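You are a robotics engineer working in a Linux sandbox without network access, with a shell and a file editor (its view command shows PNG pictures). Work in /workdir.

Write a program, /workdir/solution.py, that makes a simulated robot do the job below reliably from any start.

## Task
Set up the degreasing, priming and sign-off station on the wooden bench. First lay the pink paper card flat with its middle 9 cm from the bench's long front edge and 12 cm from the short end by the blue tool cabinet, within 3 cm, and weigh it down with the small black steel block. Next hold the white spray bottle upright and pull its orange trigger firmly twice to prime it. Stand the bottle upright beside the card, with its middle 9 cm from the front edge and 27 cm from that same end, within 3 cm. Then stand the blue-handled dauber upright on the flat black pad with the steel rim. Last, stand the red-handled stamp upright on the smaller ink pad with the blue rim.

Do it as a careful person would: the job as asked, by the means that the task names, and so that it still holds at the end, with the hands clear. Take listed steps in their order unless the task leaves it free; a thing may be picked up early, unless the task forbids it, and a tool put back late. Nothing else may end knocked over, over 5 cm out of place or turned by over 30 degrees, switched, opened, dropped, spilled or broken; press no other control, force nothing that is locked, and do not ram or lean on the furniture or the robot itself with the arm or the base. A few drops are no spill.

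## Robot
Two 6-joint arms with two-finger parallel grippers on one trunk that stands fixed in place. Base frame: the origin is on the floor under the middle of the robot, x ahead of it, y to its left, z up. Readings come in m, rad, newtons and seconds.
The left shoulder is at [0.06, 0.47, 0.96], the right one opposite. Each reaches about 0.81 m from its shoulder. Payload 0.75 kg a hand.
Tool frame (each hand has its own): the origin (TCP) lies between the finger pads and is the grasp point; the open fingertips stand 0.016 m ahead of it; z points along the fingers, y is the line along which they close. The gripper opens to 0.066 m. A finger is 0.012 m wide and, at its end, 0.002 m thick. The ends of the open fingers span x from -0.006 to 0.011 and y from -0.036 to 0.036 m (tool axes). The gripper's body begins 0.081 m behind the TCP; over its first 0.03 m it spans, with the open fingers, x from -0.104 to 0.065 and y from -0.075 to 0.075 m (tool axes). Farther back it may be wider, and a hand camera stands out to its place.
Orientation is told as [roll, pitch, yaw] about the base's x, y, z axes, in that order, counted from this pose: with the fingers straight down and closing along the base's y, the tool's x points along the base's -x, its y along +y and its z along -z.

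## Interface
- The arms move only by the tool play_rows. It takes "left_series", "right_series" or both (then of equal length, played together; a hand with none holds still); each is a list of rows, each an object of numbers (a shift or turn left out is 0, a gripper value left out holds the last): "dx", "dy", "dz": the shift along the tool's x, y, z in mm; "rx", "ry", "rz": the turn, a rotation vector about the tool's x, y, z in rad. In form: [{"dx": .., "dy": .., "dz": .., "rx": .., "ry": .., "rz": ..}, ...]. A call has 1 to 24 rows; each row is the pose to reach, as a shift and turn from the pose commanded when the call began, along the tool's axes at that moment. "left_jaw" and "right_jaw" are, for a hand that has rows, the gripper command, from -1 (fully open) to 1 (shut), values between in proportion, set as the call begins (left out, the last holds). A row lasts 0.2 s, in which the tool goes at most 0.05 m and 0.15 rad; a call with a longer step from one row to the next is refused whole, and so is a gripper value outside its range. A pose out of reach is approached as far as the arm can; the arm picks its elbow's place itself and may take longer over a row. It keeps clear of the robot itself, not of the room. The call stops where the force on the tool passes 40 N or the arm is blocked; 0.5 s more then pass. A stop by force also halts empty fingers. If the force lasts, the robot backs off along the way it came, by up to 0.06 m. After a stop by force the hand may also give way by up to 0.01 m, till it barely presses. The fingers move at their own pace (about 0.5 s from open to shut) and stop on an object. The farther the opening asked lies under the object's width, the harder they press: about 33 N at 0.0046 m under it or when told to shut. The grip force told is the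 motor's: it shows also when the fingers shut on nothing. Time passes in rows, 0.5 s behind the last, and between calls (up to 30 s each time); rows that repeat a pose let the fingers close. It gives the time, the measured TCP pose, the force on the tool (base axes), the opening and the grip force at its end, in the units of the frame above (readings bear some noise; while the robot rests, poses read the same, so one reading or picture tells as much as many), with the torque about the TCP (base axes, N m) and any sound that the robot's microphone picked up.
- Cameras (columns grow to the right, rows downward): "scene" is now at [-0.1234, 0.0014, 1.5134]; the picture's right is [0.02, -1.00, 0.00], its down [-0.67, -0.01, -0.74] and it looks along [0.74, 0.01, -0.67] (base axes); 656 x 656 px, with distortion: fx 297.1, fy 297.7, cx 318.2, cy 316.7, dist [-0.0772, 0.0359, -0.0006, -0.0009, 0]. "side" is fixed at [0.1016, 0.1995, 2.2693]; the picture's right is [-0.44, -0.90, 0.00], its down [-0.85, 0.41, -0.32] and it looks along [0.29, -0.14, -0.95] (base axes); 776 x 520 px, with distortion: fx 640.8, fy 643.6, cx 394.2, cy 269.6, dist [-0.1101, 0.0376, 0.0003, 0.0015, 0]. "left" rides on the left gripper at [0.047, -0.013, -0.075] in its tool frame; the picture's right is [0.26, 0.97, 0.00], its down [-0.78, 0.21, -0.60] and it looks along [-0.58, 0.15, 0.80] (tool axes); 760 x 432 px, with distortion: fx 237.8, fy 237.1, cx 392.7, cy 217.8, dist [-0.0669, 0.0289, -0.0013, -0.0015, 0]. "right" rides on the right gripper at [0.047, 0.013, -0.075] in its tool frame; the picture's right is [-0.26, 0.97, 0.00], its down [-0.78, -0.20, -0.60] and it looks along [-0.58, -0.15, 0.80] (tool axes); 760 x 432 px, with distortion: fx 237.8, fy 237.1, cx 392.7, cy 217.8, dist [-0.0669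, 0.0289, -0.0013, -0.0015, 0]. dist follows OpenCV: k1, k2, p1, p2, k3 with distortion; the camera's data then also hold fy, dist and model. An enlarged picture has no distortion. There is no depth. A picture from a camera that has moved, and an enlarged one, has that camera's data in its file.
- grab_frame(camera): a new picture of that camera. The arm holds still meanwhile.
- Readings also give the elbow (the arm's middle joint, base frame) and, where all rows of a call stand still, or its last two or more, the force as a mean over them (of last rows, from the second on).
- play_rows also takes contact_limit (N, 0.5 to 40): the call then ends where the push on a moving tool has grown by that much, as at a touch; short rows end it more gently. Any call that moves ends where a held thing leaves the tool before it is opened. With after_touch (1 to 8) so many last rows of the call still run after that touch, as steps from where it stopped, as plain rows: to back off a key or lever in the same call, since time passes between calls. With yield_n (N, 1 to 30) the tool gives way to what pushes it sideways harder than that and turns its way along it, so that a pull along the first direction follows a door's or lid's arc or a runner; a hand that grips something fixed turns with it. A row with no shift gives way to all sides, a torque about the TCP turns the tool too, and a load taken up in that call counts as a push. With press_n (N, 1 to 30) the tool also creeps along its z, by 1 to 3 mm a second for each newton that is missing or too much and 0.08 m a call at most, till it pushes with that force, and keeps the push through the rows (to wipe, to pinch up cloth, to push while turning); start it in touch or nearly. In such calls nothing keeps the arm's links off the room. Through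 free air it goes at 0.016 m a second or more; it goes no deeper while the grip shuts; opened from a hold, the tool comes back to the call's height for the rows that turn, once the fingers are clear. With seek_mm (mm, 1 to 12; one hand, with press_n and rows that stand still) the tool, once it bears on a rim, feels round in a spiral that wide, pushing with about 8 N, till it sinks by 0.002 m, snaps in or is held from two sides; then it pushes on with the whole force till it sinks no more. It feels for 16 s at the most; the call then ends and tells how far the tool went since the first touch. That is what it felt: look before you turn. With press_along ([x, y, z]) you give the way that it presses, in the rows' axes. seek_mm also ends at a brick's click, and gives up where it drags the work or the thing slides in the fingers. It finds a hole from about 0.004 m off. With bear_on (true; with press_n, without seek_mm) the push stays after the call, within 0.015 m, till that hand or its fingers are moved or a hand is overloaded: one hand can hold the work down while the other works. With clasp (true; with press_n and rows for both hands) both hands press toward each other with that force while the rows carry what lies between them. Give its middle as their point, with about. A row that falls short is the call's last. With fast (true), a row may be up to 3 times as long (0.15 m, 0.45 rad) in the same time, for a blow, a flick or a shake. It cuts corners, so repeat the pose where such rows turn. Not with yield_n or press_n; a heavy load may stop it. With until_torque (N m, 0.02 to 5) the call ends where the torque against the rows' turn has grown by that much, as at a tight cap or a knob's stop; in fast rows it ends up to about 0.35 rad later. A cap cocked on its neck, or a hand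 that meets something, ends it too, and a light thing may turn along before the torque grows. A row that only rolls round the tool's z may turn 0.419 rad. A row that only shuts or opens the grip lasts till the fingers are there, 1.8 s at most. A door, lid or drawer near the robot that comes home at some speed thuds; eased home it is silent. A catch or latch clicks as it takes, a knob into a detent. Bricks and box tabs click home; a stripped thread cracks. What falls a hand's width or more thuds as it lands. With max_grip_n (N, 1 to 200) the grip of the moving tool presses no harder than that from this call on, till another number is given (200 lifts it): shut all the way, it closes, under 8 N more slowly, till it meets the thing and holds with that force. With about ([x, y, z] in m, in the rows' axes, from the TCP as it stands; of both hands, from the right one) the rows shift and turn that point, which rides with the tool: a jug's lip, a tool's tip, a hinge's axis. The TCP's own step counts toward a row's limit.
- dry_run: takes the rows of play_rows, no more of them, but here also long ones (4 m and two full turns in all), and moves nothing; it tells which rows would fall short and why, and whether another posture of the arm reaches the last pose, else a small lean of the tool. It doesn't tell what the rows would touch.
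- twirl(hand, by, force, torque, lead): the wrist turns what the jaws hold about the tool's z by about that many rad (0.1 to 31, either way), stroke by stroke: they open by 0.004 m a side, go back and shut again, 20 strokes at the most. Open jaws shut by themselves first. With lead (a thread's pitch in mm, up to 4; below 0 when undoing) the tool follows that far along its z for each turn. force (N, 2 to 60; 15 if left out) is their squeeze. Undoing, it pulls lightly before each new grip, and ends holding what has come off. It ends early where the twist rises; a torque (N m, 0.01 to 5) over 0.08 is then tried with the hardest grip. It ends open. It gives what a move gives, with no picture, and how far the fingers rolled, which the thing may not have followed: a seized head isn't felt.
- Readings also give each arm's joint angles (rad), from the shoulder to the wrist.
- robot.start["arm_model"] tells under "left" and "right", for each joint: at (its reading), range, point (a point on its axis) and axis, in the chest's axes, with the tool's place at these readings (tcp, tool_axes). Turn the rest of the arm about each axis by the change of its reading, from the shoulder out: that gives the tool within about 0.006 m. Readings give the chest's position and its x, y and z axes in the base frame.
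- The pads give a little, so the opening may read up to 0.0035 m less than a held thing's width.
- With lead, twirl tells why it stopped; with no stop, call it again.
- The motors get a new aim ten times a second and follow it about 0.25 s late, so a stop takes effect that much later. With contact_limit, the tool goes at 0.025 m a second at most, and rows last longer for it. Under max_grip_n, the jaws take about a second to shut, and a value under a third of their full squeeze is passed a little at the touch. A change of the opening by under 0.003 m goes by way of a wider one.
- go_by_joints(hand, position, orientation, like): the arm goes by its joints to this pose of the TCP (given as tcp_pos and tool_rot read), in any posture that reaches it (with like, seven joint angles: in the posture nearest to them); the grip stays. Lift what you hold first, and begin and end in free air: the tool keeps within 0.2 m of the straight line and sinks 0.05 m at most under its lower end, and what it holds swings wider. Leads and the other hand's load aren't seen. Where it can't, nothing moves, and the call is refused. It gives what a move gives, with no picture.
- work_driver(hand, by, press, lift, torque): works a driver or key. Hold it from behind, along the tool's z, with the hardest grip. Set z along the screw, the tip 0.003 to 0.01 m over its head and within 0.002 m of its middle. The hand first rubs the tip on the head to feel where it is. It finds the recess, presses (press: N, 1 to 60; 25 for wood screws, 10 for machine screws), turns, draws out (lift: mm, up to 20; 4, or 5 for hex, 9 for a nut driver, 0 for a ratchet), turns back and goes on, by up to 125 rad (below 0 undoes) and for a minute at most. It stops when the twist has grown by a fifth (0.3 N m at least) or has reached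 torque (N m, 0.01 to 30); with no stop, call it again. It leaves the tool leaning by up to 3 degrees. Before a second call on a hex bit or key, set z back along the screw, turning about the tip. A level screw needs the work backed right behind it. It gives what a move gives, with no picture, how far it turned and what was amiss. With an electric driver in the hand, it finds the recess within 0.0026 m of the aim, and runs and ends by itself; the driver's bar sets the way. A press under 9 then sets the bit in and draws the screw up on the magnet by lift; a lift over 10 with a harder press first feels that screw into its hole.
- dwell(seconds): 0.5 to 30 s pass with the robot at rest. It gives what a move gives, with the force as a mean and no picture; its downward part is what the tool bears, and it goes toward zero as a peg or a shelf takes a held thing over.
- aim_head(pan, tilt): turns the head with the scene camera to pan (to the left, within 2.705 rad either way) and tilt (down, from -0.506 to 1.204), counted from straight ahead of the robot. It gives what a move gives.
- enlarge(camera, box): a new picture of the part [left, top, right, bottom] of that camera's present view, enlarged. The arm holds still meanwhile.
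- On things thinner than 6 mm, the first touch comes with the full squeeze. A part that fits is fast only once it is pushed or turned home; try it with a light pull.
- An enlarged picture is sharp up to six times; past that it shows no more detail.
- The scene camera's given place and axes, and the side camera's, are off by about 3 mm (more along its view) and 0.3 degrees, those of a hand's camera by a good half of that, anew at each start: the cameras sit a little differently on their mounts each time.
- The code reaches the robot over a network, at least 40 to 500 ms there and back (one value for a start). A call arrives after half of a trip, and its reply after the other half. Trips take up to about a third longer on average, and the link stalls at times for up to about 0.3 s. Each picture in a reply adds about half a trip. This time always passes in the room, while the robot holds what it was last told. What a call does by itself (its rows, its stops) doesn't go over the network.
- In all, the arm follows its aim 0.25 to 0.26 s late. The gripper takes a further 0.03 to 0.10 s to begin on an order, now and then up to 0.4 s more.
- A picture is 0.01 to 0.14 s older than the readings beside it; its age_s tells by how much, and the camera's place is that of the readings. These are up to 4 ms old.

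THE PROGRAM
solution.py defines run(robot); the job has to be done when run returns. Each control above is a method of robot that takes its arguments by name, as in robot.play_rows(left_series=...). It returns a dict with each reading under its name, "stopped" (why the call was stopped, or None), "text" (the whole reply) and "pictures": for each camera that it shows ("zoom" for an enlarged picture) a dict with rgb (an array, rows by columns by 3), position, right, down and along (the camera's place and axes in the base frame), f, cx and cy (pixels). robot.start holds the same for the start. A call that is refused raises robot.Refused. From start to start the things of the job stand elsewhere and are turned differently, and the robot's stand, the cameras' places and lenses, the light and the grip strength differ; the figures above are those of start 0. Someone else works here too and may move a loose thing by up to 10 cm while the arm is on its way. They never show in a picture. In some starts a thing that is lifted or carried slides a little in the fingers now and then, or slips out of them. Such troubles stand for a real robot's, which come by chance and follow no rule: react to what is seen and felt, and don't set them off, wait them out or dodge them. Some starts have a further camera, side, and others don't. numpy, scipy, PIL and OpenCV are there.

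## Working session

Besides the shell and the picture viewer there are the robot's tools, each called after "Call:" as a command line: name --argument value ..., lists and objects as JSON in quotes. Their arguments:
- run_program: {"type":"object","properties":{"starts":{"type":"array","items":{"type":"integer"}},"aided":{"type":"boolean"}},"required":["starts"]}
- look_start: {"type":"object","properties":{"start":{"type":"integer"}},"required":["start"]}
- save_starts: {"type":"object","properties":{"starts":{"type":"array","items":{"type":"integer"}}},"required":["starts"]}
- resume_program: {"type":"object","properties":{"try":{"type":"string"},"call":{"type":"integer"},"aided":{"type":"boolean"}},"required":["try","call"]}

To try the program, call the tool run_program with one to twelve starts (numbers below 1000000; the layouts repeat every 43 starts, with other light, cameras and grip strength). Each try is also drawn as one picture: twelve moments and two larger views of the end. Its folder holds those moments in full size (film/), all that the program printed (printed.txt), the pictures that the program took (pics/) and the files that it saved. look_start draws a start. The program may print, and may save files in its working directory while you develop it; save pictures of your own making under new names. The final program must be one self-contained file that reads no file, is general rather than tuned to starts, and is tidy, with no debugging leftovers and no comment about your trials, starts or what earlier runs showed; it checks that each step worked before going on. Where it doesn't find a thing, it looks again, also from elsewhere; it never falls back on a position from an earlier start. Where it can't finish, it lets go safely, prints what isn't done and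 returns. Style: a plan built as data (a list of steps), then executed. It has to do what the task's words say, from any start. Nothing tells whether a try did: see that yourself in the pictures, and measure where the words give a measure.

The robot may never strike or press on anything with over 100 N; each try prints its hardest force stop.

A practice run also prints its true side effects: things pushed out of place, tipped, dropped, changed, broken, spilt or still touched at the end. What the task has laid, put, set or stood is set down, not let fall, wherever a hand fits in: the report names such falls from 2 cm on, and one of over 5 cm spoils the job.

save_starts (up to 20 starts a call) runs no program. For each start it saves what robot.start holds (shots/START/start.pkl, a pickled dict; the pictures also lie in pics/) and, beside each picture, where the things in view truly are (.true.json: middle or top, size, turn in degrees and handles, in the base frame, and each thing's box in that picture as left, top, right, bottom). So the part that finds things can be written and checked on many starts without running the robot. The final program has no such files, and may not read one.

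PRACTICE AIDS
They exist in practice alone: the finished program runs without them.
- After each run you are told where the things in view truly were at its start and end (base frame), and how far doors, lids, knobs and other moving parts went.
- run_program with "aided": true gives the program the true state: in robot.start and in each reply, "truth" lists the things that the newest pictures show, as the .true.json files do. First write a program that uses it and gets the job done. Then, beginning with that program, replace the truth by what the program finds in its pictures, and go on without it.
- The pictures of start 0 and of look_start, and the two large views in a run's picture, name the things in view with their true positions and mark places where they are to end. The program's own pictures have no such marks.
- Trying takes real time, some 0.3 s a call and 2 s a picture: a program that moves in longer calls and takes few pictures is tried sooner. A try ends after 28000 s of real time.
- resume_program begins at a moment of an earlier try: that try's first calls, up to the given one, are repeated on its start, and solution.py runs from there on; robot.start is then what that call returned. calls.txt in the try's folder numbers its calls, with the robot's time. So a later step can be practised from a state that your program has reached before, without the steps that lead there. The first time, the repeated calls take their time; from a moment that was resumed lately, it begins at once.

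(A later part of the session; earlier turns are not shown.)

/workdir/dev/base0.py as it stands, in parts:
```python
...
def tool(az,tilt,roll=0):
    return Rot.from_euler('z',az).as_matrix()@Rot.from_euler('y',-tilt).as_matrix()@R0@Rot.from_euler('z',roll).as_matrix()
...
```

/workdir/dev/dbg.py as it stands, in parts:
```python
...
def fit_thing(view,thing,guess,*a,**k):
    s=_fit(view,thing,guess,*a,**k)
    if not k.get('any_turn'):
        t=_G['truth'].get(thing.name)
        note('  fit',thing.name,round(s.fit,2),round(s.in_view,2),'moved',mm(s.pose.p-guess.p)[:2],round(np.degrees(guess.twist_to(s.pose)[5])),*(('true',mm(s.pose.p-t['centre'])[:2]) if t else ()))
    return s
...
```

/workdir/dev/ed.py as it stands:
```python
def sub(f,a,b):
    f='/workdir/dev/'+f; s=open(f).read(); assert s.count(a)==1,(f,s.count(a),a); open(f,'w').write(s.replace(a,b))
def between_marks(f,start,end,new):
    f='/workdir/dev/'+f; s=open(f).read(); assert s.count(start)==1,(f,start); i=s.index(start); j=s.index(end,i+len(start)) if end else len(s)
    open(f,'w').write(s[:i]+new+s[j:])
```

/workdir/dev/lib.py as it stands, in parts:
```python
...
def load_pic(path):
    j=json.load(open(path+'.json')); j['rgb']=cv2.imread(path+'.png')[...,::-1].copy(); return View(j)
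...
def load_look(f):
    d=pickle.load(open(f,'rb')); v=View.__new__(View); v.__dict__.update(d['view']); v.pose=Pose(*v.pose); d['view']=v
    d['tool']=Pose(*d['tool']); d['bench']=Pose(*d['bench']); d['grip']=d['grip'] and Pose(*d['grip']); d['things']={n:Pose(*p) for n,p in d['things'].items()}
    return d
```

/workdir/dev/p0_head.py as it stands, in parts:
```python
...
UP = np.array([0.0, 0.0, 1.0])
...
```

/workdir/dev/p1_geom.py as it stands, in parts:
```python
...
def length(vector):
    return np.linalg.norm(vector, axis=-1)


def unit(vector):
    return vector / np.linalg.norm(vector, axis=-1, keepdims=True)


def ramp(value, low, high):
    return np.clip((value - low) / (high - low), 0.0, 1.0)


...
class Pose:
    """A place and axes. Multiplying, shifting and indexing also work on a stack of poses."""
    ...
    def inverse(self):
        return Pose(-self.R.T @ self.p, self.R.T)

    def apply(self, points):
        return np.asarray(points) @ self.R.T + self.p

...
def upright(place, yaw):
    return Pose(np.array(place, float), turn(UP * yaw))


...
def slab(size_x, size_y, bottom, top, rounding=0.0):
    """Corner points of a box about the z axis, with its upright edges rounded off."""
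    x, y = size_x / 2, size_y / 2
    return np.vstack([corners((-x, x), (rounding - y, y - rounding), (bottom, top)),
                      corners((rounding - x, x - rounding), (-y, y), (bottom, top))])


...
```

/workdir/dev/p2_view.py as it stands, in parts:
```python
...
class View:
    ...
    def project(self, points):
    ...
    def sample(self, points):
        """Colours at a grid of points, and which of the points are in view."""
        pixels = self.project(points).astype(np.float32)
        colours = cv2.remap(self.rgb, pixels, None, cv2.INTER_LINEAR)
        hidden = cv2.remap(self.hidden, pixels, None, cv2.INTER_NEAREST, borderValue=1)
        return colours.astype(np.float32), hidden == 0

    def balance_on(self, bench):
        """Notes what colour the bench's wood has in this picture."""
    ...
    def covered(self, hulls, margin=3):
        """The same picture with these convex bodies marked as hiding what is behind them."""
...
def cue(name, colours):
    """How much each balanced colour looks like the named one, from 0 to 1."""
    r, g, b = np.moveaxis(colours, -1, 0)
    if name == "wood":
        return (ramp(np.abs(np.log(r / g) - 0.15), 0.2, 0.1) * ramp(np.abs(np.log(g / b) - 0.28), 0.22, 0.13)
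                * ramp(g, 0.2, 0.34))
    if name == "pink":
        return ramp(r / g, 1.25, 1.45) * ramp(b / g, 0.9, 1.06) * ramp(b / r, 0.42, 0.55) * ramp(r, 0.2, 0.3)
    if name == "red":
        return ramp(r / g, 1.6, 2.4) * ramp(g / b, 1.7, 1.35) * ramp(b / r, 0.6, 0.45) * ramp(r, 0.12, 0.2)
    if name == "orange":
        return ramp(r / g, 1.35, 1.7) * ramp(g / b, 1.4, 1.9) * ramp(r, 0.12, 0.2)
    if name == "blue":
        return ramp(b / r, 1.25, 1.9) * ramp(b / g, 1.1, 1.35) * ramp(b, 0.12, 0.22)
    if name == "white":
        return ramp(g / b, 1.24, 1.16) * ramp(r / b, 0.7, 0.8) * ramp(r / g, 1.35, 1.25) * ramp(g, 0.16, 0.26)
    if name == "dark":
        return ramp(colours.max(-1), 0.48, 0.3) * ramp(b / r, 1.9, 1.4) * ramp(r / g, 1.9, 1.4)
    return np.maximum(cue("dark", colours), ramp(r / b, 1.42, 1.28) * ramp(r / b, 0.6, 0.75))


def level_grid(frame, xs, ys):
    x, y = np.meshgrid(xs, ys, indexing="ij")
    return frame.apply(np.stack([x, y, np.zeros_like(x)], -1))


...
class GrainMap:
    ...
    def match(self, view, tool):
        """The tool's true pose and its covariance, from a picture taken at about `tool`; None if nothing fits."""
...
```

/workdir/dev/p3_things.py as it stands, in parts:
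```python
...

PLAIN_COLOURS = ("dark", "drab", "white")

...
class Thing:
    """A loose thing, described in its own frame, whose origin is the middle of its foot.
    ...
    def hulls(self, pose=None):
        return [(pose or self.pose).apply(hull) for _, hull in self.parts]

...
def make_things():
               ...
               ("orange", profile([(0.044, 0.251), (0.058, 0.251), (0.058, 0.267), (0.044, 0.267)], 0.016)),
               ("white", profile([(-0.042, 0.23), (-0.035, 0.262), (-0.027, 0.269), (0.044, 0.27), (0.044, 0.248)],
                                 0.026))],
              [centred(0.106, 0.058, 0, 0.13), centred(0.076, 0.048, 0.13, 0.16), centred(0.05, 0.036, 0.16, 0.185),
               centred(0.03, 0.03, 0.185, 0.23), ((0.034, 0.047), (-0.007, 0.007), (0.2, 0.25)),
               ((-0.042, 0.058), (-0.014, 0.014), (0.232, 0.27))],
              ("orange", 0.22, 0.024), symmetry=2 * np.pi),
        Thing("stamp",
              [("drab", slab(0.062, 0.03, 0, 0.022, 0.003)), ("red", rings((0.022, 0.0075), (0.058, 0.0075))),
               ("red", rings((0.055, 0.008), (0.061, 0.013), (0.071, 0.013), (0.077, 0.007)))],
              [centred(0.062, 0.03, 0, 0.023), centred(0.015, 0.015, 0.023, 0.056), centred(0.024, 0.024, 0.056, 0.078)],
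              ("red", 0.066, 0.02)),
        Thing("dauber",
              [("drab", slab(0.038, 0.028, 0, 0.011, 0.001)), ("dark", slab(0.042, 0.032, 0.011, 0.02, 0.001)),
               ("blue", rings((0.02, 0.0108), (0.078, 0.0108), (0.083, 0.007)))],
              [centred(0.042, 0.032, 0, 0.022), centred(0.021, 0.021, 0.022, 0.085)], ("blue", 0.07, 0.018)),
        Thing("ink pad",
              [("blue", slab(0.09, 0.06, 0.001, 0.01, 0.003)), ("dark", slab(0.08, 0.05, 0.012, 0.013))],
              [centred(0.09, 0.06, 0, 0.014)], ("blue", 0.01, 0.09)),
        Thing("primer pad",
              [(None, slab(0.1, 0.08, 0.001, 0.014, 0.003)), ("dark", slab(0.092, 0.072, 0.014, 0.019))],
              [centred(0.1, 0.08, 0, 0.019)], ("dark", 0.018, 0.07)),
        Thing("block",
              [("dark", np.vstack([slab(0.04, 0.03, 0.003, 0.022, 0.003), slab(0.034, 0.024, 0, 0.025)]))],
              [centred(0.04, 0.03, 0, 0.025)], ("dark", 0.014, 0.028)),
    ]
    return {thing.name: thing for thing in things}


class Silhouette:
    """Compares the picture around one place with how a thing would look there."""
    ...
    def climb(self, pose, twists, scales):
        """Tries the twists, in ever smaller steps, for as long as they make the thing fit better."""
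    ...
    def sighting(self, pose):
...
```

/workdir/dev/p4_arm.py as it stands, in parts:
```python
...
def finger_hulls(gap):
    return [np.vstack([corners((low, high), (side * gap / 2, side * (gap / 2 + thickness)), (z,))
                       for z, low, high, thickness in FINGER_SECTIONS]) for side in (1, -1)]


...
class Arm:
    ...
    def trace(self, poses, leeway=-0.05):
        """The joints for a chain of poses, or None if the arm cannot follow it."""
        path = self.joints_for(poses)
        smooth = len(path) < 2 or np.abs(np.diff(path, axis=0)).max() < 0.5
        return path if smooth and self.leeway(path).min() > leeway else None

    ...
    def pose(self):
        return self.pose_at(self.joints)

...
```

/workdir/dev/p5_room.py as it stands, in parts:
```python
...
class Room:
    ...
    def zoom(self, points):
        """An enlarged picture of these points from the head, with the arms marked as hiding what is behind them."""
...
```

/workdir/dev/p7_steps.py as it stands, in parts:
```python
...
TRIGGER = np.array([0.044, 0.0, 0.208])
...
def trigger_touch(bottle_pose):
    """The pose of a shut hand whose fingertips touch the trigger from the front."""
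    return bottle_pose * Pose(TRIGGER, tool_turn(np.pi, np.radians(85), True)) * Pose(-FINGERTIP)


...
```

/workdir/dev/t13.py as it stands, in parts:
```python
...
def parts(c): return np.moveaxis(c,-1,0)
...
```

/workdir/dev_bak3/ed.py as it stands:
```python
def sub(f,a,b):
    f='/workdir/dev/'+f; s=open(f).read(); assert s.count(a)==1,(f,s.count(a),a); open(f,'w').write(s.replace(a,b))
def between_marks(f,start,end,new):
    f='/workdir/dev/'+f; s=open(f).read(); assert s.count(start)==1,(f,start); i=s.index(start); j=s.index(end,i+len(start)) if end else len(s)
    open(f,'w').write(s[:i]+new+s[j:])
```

```bash
cd /workdir; cat > dev/t14.py <<'E'
# accuracy of fits, from hands (near things) and from the head (first survey), for cue variants
exec(open('/workdir/dev/lib.py').read())
import os
hand=[]; head=[]
for run in sorted(glob.glob('/workdir/runs/01[89]*')+glob.glob('/workdir/runs/020*')):
    ds=[(f,load_look(f)) for f in sorted(glob.glob(run+'/look*.pkl'))]
    d=ds[0][1]; off=np.median([d['things'][n].p[:2]-np.array(d['truth'][n]['centre'][:2]) for n in ('card','stamp','ink pad')],axis=0)
    zs=[load_pic(f[:-4]) for f in sorted(glob.glob(run+'/pics/*zoom.png'))[1:5]]
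    for z in zs: z.balance_on(d['bench'])
    head.append((os.path.basename(run),d,zs,off))
    for f,d in ds:
        for n,p in d['things'].items():
            t=d['truth'].get(n)
            if n==d['held'] or not t or length(p.p-d['tool'].p)>(0.3 if n=='bottle' else 0.17) or length(p.p[:2]-t['centre'][:2])>0.02 or d['held']=='bottle': continue
            if n=='bottle' and p.p[2]>0.905: continue
            hand.append((n,d,np.array(t['centre'][:2])+off))
def ev(T,names):
  for name in names:
    out=[]
    for n,d,true in hand:
        if n!=name: continue
        for k,t in T.items(): t.pose=d['things'].get(k)
        th=T[n]; others=[o for o in T.values() if o is not th and o.pose is not None]
        start=Pose(np.r_[true,th.pose.p[2]],th.pose.R)
        if Silhouette(d['view'],th,start,d['bench'],others).sighting(start).in_view<0.35: continue
        g=fit_thing(d['view'],th,start,d['bench'],others); out.append((length(g.pose.p[:2]-true)*1000,g.fit))
    o=np.array(out); s=f'{name:11s} hand {len(o):3d} {np.percentile(o[:,0],[50,80,95,100]).round(1)} {np.percentile(o[:,1],[0,5,50]).round(2)}'
    out=[]
    for run,d,zs,off in head:
        for k,t in T.items(): t.pose=d['things'].get(k)
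        th=T[name]; others=[o for o in T.values() if o is not th]; true=np.array(d['truth'][name]['centre'][:2])+off
        if length(th.pose.p[:2]-true)>0.02: continue
        for z in zs:
            if z.sample(th.pose.apply(th.points)[None])[1].mean()>0.7:
                g=fit_thing(z,th,th.pose,d['bench'],others); out.append((length(g.pose.p[:2]-true)*1000,g.fit))
    o=np.array(out); print(s,f'| head {len(o):3d} {np.percentile(o[:,0],[50,80,95,100]).round(1)} {np.percentile(o[:,1],[0,5,50]).round(2)}',flush=True)
if __name__=='__main__':
    old=cue; T=make_things(); ev(T,['bottle','block','stamp','dauber','ink pad','primer pad'])
    def new(c):
        r,g,bl=np.moveaxis(c,-1,0); m=c.max(-1)
        return np.maximum(ramp(m,0.36,0.22),ramp(r/bl,1.42,1.28)*ramp(m,0.75,0.6))*ramp(bl/r,1.9,1.4)*ramp(r/g,1.9,1.4)
    cue=lambda n,c: new(c) if n in('dark','drab') else old(n,c)
    print('new'); ev(T,['block','stamp','dauber','ink pad','primer pad'])
    T['primer pad'].parts[0]=('dark',T['primer pad'].parts[0][1]); ev(T,['primer pad'])
E
time python3 dev/t14.py
```

```text
bottle      hand  64 [ 7.7 11.  25.  45.2] [0.48 0.54 0.77] | head  21 [5.9 6.5 7.6 7.8] [0.84 0.84 0.88]
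block       hand  90 [ 1.9  4.6 10.8 33.2] [0.27 0.36 0.79] | head  22 [2.2 3.8 4.3 4.6] [0.9  0.9  0.93]
stamp       hand  70 [1.7 2.3 3.6 6.7] [0.61 0.77 0.9 ] | head  22 [0.9 1.8 2.3 2.3] [0.82 0.85 0.89]
dauber      hand  21 [3.9 6.2 7.4 7.5] [0.66 0.66 0.85] | head  22 [ 7.7 10.3 11.3 11.3] [0.69 0.71 0.76]
ink pad     hand  75 [1.8 2.3 3.4 6.2] [0.37 0.5  0.62] | head  22 [1.4 2.7 3.3 4.1] [0.56 0.6  0.68]
primer pad  hand  12 [ 2.6  5.6 12.  19. ] [0.69 0.73 0.91] | head  24 [4.  5.  6.6 7. ] [0.76 0.81 0.92]
new
block       hand  90 [ 2.1  3.1  4.  11. ] [0.59 0.65 0.87] | head  22 [1.8 3.1 4.6 4.7] [0.86 0.88 0.92]
stamp       hand  70 [1.7 2.6 3.8 6.4] [0.54 0.72 0.86] | head  22 [1.2 2.  2.4 2.6] [0.75 0.76 0.85]
dauber      hand  21 [4.  6.2 7.1 7.6] [0.66 0.66 0.85] | head  22 [ 6.1  8.5  9.7 10.2] [0.69 0.71 0.76]
ink pad     hand  75 [1.9 2.3 3.6 5.9] [0.39 0.49 0.62] | head  22 [1.3 2.8 3.9 4.1] [0.56 0.6  0.68]
primer pad  hand  12 [4.7 6.9 8.2 9.1] [0.79 0.81 0.94] | head  24 [4.9 6.8 7.6 7.7] [0.81 0.85 0.96]
primer pad  hand  12 [4.5 7.1 8.6 9.4] [0.71 0.72 0.87] | head  24 [ 2.9  7.   8.4 10.9] [0.74 0.77 0.82]
real	1m3.969s
user	1m0.875s
sys	0m3.241s
```

```bash
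cd /workdir; python3 - <<'E'
exec(open('/workdir/dev/ed.py').read())
between_marks('p2_view.py','''    if name == "dark":''','''def level_grid''','''    value, palest = colours.max(-1), {"dark": 0.33, "drab": 0.6}[name]
    grey = ramp(r / b, 1.42, 1.28) * ramp(value, palest + 0.15, palest)
    return np.maximum(ramp(value, 0.36, 0.22), grey) * ramp(b / r, 1.9, 1.4) * ramp(r / g, 1.9, 1.4)


''')
f='/workdir/dev/p3_things.py'; s=open(f).read()
s=s.replace('("dark", slab(','("drab", slab(').replace('("dark", np.vstack','("drab", np.vstack').replace('PLAIN_COLOURS = ("dark", "drab", "white")','PLAIN_COLOURS = ("drab", "white")')
s=s.replace('''[("drab", slab(0.038, 0.028, 0, 0.011, 0.001)), ("drab", slab(0.042, 0.032, 0.011, 0.02, 0.001)),
               ("blue"''','''[("drab", np.vstack([slab(0.038, 0.028, 0, 0.011), slab(0.042, 0.032, 0.011, 0.02, 0.001)])),
               ("blue"''')
open(f,'w').write(s)
E
cat > /tmp/a.py <<'E'
__name__='x'
exec(open('/workdir/dev/t14.py').read())
T=make_things(); ev(T,['block','dauber','primer pad'])
ims=[]
for n,d,true in hand:
    if n!='bottle': continue
    for k,t in T.items(): t.pose=d['things'].get(k)
    th=T[n]; others=[o for o in T.values() if o is not th and o.pose is not None]
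    start=Pose(np.r_[true,th.pose.p[2]],th.pose.R); e=Silhouette(d['view'],th,start,d['bench'],others).sighting(start)
    if e.in_view<0.35: continue
    g=fit_thing(d['view'],th,start,d['bench'],others); err=(g.pose.p[:2]-true)*1000
    if length(err)>13:
        print(d['side'],d['held'],round(length(d['tool'].p-start.apply(UP*.19))*1000),err.round(),round(e.fit,2),round(g.fit,2),round(g.in_view,2))
        im=d['view'].rgb[...,::-1].copy()
        for P,c in ((start,(0,255,0)),(g.pose,(0,0,255))):
            for h in th.hulls(P): cv2.polylines(im,[cv2.convexHull(d['view'].project(h).astype(np.int32))],True,c,1)
        ims.append(cv2.resize(im,(507,288)))
while len(ims)%3: ims.append(ims[0]*0)
cv2.imwrite('/workdir/m.png',np.vstack([np.hstack(ims[i:i+3]) for i in range(0,len(ims),3)]))
E
python3 /tmp/a.py
```

```text
block       hand  90 [ 2.1  3.1  4.  11. ] [0.63 0.69 0.87] | head  22 [1.8 3.1 4.6 4.7] [0.86 0.88 0.92]
dauber      hand  21 [4.  6.2 7.1 7.6] [0.66 0.66 0.85] | head  22 [ 5.9  9.   9.8 10.5] [0.69 0.71 0.76]
primer pad  hand  12 [4.7 6.9 8.2 9.1] [0.79 0.81 0.95] | head  24 [4.9 6.8 7.6 7.7] [0.82 0.85 0.96]
right None 192 [-17.  14.] 0.65 0.64 0.39
right None 176 [-9. 17.] 0.84 0.95 0.42
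right None 244 [-26.  31.] 0.53 0.58 0.33
right stamp 199 [-26.  37.] 0.54 0.67 0.39
right None 222 [-14.  18.] 0.65 0.63 0.46
right None 188 [-12.  28.] 0.76 0.73 0.35
left None 136 [-6. 12.] 0.59 0.79 0.6
right None 104 [-7. 21.] 0.6 0.66 0.7
right None 98 [-8. 24.] 0.64 0.73 0.67
right stamp 264 [-18.   6.] 0.66 0.61 0.38
right None 274 [-13.   5.] 0.73 0.74 0.4
```

View /workdir/m.png

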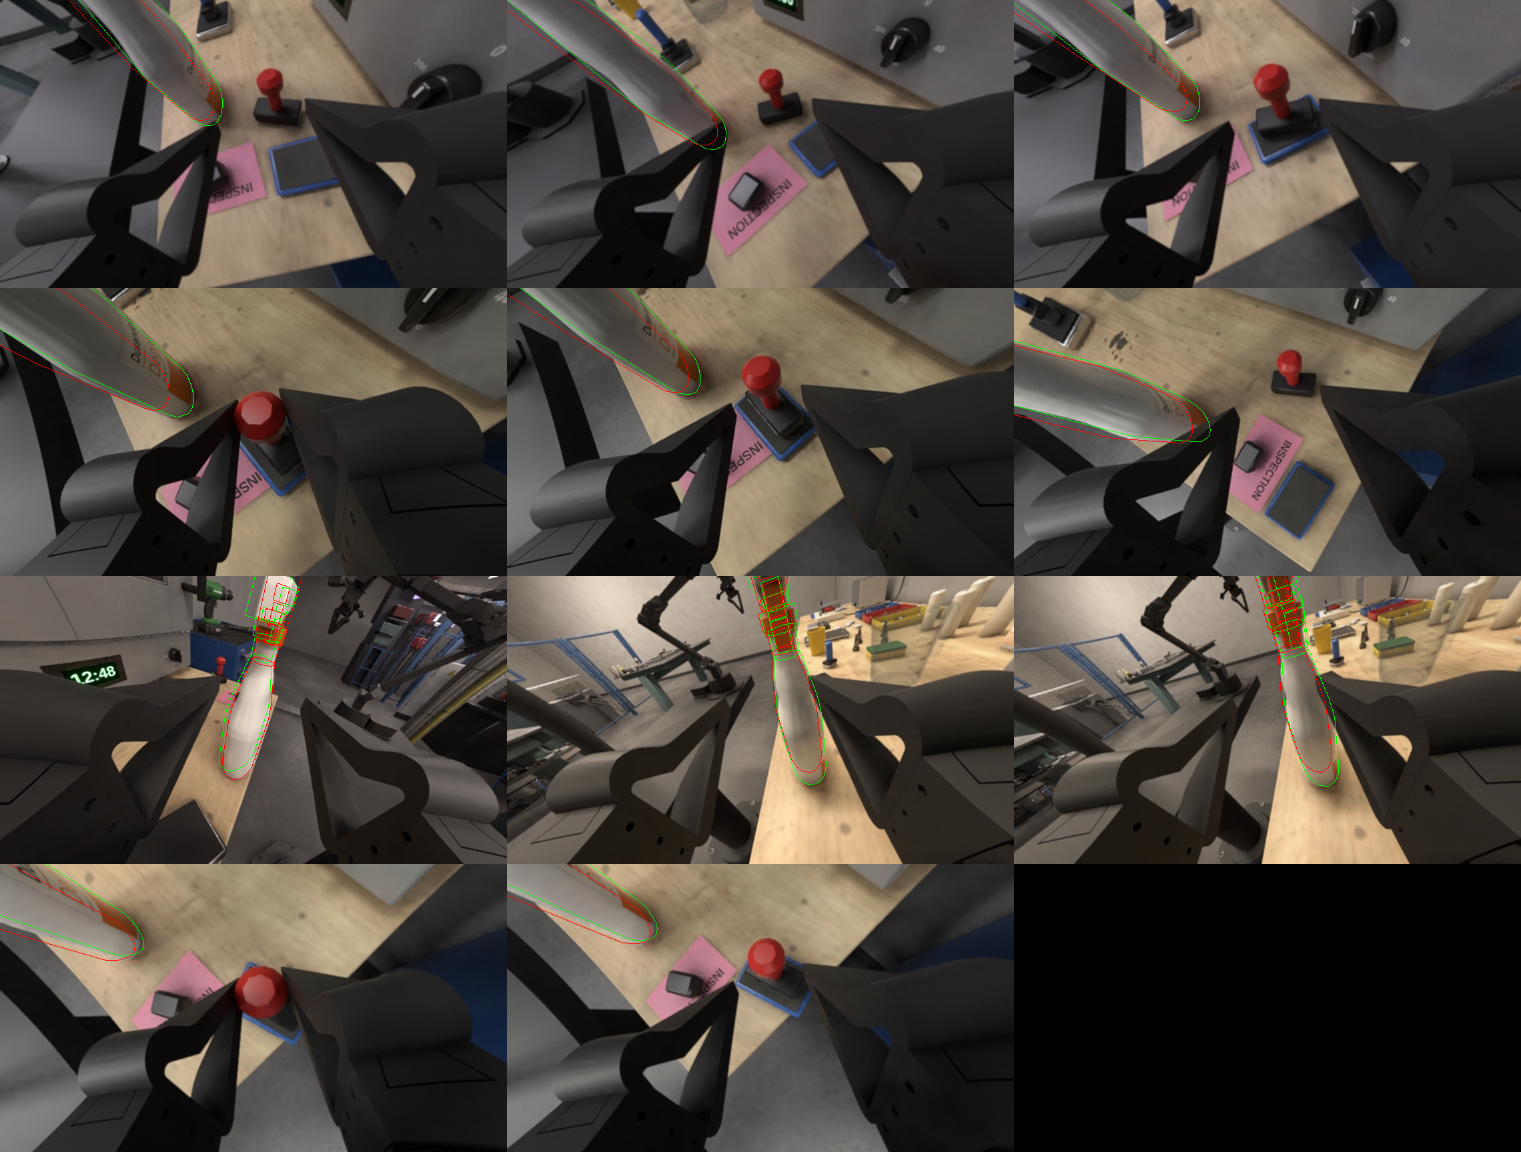

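```bash
cd /workdir; cat > dev/t15.py <<'E'
exec(open('/workdir/dev/lib.py').read())
import os,re
T=make_things(); b=T['bottle']; ims=[]
orange = Thing("spray head", [part for part in b.parts if part[0] == "orange"], b.boxes, b.mark)
for run in sorted(glob.glob('/workdir/runs/019*')+glob.glob('/workdir/runs/020*')):
    L=[l for l in open(run+'/trace.txt') if 'trigger moved' in l or 'trigger is not' in l]
    if not L: continue
    n0=int(re.match(r'\[(\d+)',L[0]).group(1)); d=load_look(f'{run}/look{n0:03d}.pkl'); v0=d['view']; side=d['side']
    mount=d['tool'].inverse()*v0.pose
    fs=sorted(glob.glob(f'{run}/pics/*_{side}.png')); i0=[i for i,f in enumerate(fs) if np.array_equal(cv2.imread(f)[...,::-1],v0.rgb)][0]
    B=d['things']['bottle']; B=upright(B.p,B.yaw); row=[]
    for k,dist in enumerate((0.04,0.025,0.012,0.025,0.012)):
        if k>=len(L): break
        v=load_pic(fs[i0+k][:-4]); tool=trigger_touch(B)*Pose(-UP*dist); v.pose=tool*mount; v.wood=v0.wood
        v=v.covered([tool.apply(h) for h in finger_hulls(0.066 if k==0 else 0.004)])
        s=Silhouette(v,orange,B,d['bench']); A=B.R.T*0.001; pv=B.apply([0,0,0.194]); w=B.R[:,1]*0.012
        t2=np.c_[A[1:],np.zeros((2,3))]; ray=unit(B.apply([0.045,0,0.235])-v.pose.p)*0.001
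        t3=np.vstack([t2,np.r_[ray,0,0,0]]); t4=np.vstack([t3,np.r_[np.cross(w,B.p-B.apply([0.045,0,0.235])),w]])
        out=[]
        for t in t2,t3,t4:
            p=s.climb(B,t,(6,3,1,0.5))[1]; out.append(f"{((B.inverse().apply(p.apply(TRIGGER))-TRIGGER)*1000).round().astype(int).tolist()} {np.degrees(np.arccos(min(1,p.R[2,2]))):.0f} {s.sighting(p).fit:.2f}")
        print(os.path.basename(run),k,' | '.join(out),re.findall(r'\[\((\d+),',L[k]))
        im=v.rgb[...,::-1].copy()
        for h in orange.hulls(p): cv2.polylines(im,[cv2.convexHull(v.project(h).astype(np.int32))],True,(0,255,0),1)
        row.append(im[0:200,290:470])
    while len(row)<5: row.append(row[0]*0)
    ims.append(np.hstack(row))
while len(ims)%2: ims.append(ims[0]*0)
cv2.imwrite('/workdir/m.png',np.vstack([np.hstack(ims[i:i+2]) for i in range(0,len(ims),2)]))
E
python3 dev/t15.py
```

```text
019_start2 0 [0, 2, -1] 0 0.80 | [-3, 1, -1] 0 0.82 | [-4, 1, -1] 5 0.88 ['1']
019_start2 1 [0, 1, 0] 0 0.78 | [-5, 0, 0] 0 0.77 | [-1, 0, -1] 5 0.82 ['1']
019_start2 2 [0, 0, 1] 0 0.76 | [-3, 0, 1] 0 0.77 | [1, -1, 0] 5 0.81 ['1']
019_start2 3 [0, -2, 9] 0 0.79 | [-10, -4, 5] 0 0.78 | [-9, -4, 5] 0 0.78 ['1']
019_start2 4 [0, -1, -1] 0 0.80 | [-4, -2, -1] 0 0.80 | [-1, -2, -2] 5 0.86 ['1']
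019_start4 0 [0, -4, 0] 0 0.73 | [0, -4, 0] 0 0.73 | [2, -3, 0] 4 0.78 ['1']
019_start4 1 [0, 0, -4] 0 0.76 | [6, 0, -4] 0 0.74 | [5, 0, -4] 3 0.76 ['1']
019_start4 2 [0, 3, -1] 0 0.76 | [-3, 2, -1] 0 0.73 | [-1, 2, -2] 5 0.82 ['1']
019_start4 3 [0, -3, 3] 0 0.61 | [-2, -3, 4] 0 0.56 | [-2, -4, 2] 6 0.66 ['3']
019_start4 4 [0, -1, 3] 0 0.53 | [3, 0, 3] 0 0.58 | [9, 0, 3] 6 0.67 ['3']
020_start12 0 [0, 6, 2] 0 0.80 | [-3, 6, 1] 0 0.82 | [-2, 5, 1] 7 0.87 ['1']
020_start12 1 [0, 1, -2] 0 0.80 | [-6, 0, -2] 0 0.83 | [-1, 0, -3] 8 0.88 ['1']
020_start12 2 [0, -2, 1] 0 0.78 | [-6, -2, 2] 0 0.82 | [-2, -2, 1] 6 0.88 ['1']
020_start12 3 [0, -2, 2] 0 0.79 | [-3, -3, 2] 0 0.80 | [-2, -3, 2] 6 0.87 ['1']
020_start12 4 [0, 0, 0] 0 0.78 | [-3, -1, 0] 0 0.80 | [-3, -2, 0] 6 0.87 ['1']
020_start21 0 [0, 1, 0] 0 0.75 | [2, 1, 2] 0 0.72 | [3, 1, 2] 6 0.81 ['1']
020_start21 1 [0, 1, 2] 0 0.71 | [2, 0, 1] 0 0.72 | [5, 1, 1] 5 0.77 ['1']
020_start21 2 [0, 0, 0] 0 0.69 | [-4, 0, 0] 0 0.61 | [3, 0, -1] 7 0.80 ['1']
020_start21 3 [0, -1, 2] 0 0.64 | [-1, -1, 3] 0 0.60 | [0, -1, 4] 9 0.72 ['3']
020_start21 4 [0, -1, 0] 0 0.52 | [-3, -1, 0] 0 0.48 | [3, -1, -1] 7 0.68 ['3']
020_start34 0 [0, 1, 0] 0 0.72 | [4, 1, 0] 0 0.77 | [3, 1, 0] 6 0.84 ['0']
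020_start34 1 [0, 2, -2] 0 0.72 | [-5, 0, -1] 0 0.62 | [0, 1, -3] 8 0.87 ['1']
020_start34 2 [0, 0, 0] 0 0.61 | [-1, -1, 0] 0 0.58 | [5, -1, -1] 8 0.81 ['1']
020_start34 3 [0, -4, -6] 0 0.49 | [-23, -3, -12] 0 0.49 | [-91, -13, -64] 25 0.44 ['6']
020_start34 4 [0, 0, 3] 0 0.45 | [0, 0, 3] 0 0.45 | [7, 1, 7] 4 0.49 []
020_start5 0 [0, 2, -1] 0 0.79 | [-9, 2, -1] 0 0.78 | [-4, 1, -2] 5 0.85 ['1']
020_start5 1 [0, 1, 0] 0 0.79 | [-5, 0, 0] 0 0.80 | [-1, 0, -1] 5 0.84 ['1']
020_start5 2 [0, 0, 0] 0 0.79 | [-4, 0, 0] 0 0.80 | [-5, -1, -1] 6 0.88 ['1']
020_start5 3 [0, 2, 9] 0 0.68 | [-21, -1, 0] 0 0.74 | [-8, 0, 6] 9 0.79 ['7']
020_start5 4 [0, -3, -1] 0 0.65 | [-14, -4, -1] 0 0.60 | [-3, -4, -2] 8 0.75 ['7']
020_start9 0 [0, 3, -1] 0 0.75 | [-2, 3, -1] 0 0.74 | [-3, 2, -2] 6 0.82 ['0']
020_start9 1 [0, -1, -1] 0 0.72 | [-5, -2, -1] 0 0.69 | [-2, -2, -2] 6 0.78 ['0']
020_start9 2 [0, -1, -1] 0 0.72 | [-3, -1, -1] 0 0.68 | [1, -1, -2] 6 0.76 ['0']
020_start9 3 [0, -4, -4] 0 0.57 | [-11, -6, -2] 0 -0.04 | [-6, -4, -3] 6 0.54 ['1']
020_start9 4 [0, 1, 3] 0 0.41 | [0, 1, 3] 0 0.42 | [2, 0, 2] 6 0.49 ['1']
```

View /workdir/m.png

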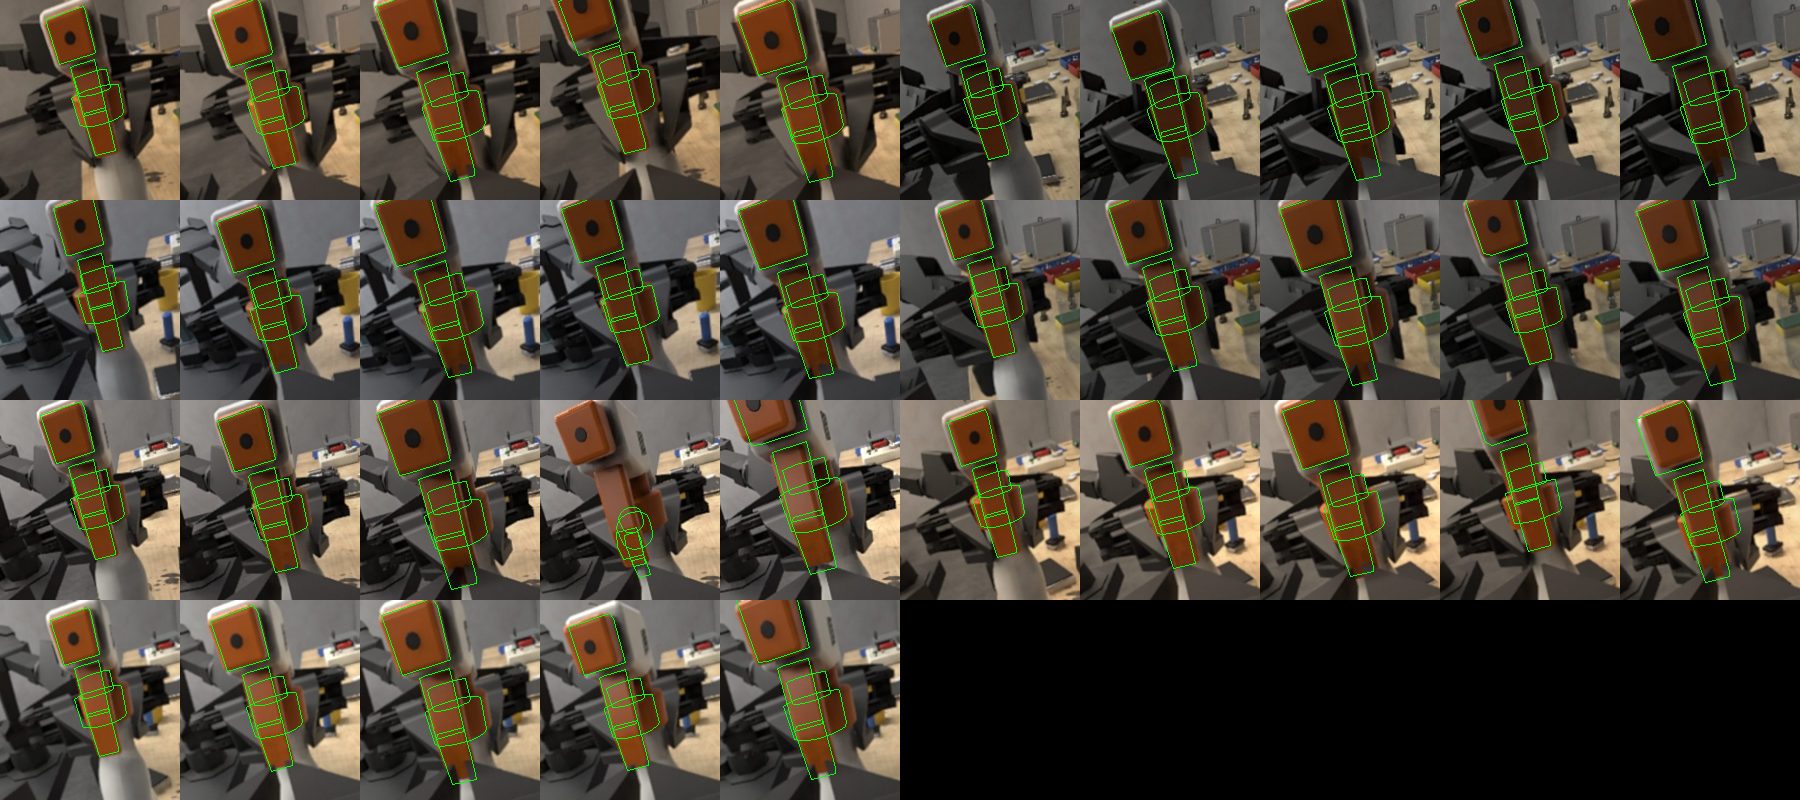

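```bash
cd /workdir; python3 - <<'E'
exec(open('/workdir/dev/ed.py').read())
sub('p2_view.py','''ramp(r / g, 1.35, 1.7) * ramp(g / b, 1.4, 1.9) * ramp(r, 0.12, 0.2)''','''ramp(r / g, 1.3, 1.5) * ramp(g / b, 1.1, 1.3) * ramp(r, 0.12, 0.2)''')
sub('t15.py','''t3=np.vstack([t2,np.r_[ray,0,0,0]]); t4=np.vstack([t3,np.r_[np.cross(w,B.p-B.apply([0.045,0,0.235])),w]])''',
'''w=UP*0.02; t3=np.vstack([t2,np.r_[np.cross(w,B.p-B.apply([0.045,0,0.235])),w]]); t4=np.vstack([t3,np.r_[ray,0,0,0]])''')
sub('t15.py','''{np.degrees(np.arccos(min(1,p.R[2,2]))):.0f}''','''{np.degrees(p.yaw-B.yaw):.0f}''')
sub('t15.py','for t in t2,t3,t4:','for t in t2,t4,t3:')
E
python3 dev/t15.py;  cat > /tmp/a.py <<'E'
__name__='x'
exec(open('/workdir/dev/t14.py').read())
T=make_things(); ev(T,['bottle'])
E
python3 /tmp/a.py
```

```text
019_start2 0 [0, 2, -1] 0 0.91 | [1, 1, 0] -1 0.91 | [0, 1, -1] -1 0.90 ['1']
019_start2 1 [0, 1, 0] 0 0.87 | [0, 1, 0] 0 0.90 | [0, 1, 0] 0 0.87 ['1']
019_start2 2 [0, 0, 1] 0 0.90 | [1, 0, 1] 0 0.90 | [0, 0, 1] 0 0.90 ['1']
019_start2 3 [0, -3, 9] 0 0.93 | [0, -3, 9] -2 0.92 | [0, -3, 9] -2 0.92 ['1']
019_start2 4 [0, -1, -1] 0 0.91 | [-2, -2, -1] -1 0.89 | [0, -1, -1] -1 0.91 ['1']
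019_start4 0 [0, -4, 0] 0 0.77 | [0, -4, 1] -3 0.82 | [0, -4, 0] -3 0.82 ['1']
019_start4 1 [0, -1, -3] 0 0.77 | [7, 0, -3] -1 0.83 | [0, -1, -3] -2 0.82 ['1']
019_start4 2 [0, 2, 0] 0 0.81 | [2, 3, 0] -1 0.86 | [0, 2, 0] -2 0.84 ['1']
019_start4 3 [0, -3, 4] 0 0.66 | [1, -3, 3] -2 0.78 | [0, -3, 4] -4 0.79 ['3']
019_start4 4 [0, -1, 3] 0 0.60 | [14, 2, 4] 0 0.79 | [0, -1, 3] -3 0.74 ['3']
020_start12 0 [0, 6, 2] 0 0.89 | [3, 5, 2] 3 0.91 | [0, 5, 2] 3 0.93 ['1']
020_start12 1 [0, 1, -2] 0 0.88 | [0, 0, -1] 3 0.91 | [0, 0, -2] 3 0.91 ['1']
020_start12 2 [0, -2, 1] 0 0.87 | [6, 0, 1] 3 0.87 | [0, -1, 2] 3 0.90 ['1']
020_start12 3 [0, -3, 2] 0 0.88 | [16, 0, 4] 5 0.83 | [0, -3, 2] 2 0.90 ['1']
020_start12 4 [0, -2, 0] 0 0.86 | [4, 0, 0] 2 0.87 | [0, -1, 0] 2 0.88 ['1']
020_start21 0 [0, 0, 2] 0 0.77 | [9, 1, 2] -1 0.88 | [0, 0, 2] -1 0.82 ['1']
020_start21 1 [0, 0, 2] 0 0.81 | [7, 1, 2] -1 0.87 | [0, 0, 2] -1 0.83 ['1']
020_start21 2 [0, 1, 0] 0 0.77 | [2, 0, 0] -2 0.85 | [0, 1, 0] -1 0.79 ['1']
020_start21 3 [0, -1, 2] 0 0.81 | [5, 0, 3] 1 0.83 | [0, -1, 2] 0 0.81 ['3']
020_start21 4 [0, -1, 0] 0 0.69 | [3, -1, 0] 0 0.74 | [0, -1, 0] 0 0.69 ['3']
020_start34 0 [0, 0, 1] 0 0.71 | [4, 0, 0] -2 0.86 | [0, 0, 0] -2 0.81 ['0']
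020_start34 1 [0, 2, -2] 0 0.77 | [-1, 1, -1] -1 0.75 | [0, 2, -2] -1 0.78 ['1']
020_start34 2 [0, -1, 0] 0 0.62 | [-1, -1, 0] -3 0.71 | [0, 0, 0] -2 0.72 ['1']
020_start34 3 [0, -5, 2] 0 0.44 | [-1, -5, 1] -6 0.66 | [0, -5, 1] -6 0.69 ['6']
020_start34 4 [0, -1, 7] 0 0.56 | [9, 1, 7] -1 0.84 | [0, -1, 7] -2 0.71 []
020_start5 0 [0, 2, -1] 0 0.88 | [-3, 2, -2] 3 0.90 | [0, 2, -1] 3 0.91 ['1']
020_start5 1 [0, 1, 0] 0 0.87 | [0, 1, 0] 4 0.90 | [0, 1, 1] 4 0.88 ['1']
020_start5 2 [0, 0, 0] 0 0.87 | [3, 1, 0] 4 0.90 | [0, 0, 0] 2 0.90 ['1']
020_start5 3 [0, 2, 9] 0 0.75 | [-4, 1, 7] 6 0.79 | [0, 2, 9] 7 0.80 ['7']
020_start5 4 [0, -3, -1] 0 0.71 | [-3, -2, -1] 6 0.72 | [0, -2, -1] 7 0.74 ['7']
020_start9 0 [0, 3, 0] 0 0.80 | [-1, 3, -1] -3 0.89 | [0, 3, 0] -2 0.87 ['0']
020_start9 1 [0, -2, -1] 0 0.89 | [1, -1, -1] -2 0.90 | [0, -2, -1] -4 0.90 ['0']
020_start9 2 [0, -1, -1] 0 0.83 | [0, 0, -1] -1 0.88 | [0, 0, -1] -1 0.88 ['0']
020_start9 3 [0, -4, -2] 0 0.59 | [-4, -4, -2] -6 0.84 | [0, -3, -2] -5 0.89 ['1']
020_start9 4 [0, 0, 2] 0 0.48 | [1, 0, 1] -6 0.86 | [0, 0, 2] -6 0.85 ['1']
bottle      hand  64 [ 7.4 11.3 23.1 45.2] [0.51 0.56 0.85] | head  21 [6.  6.4 7.3 7.8] [0.92 0.92 0.93]
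```

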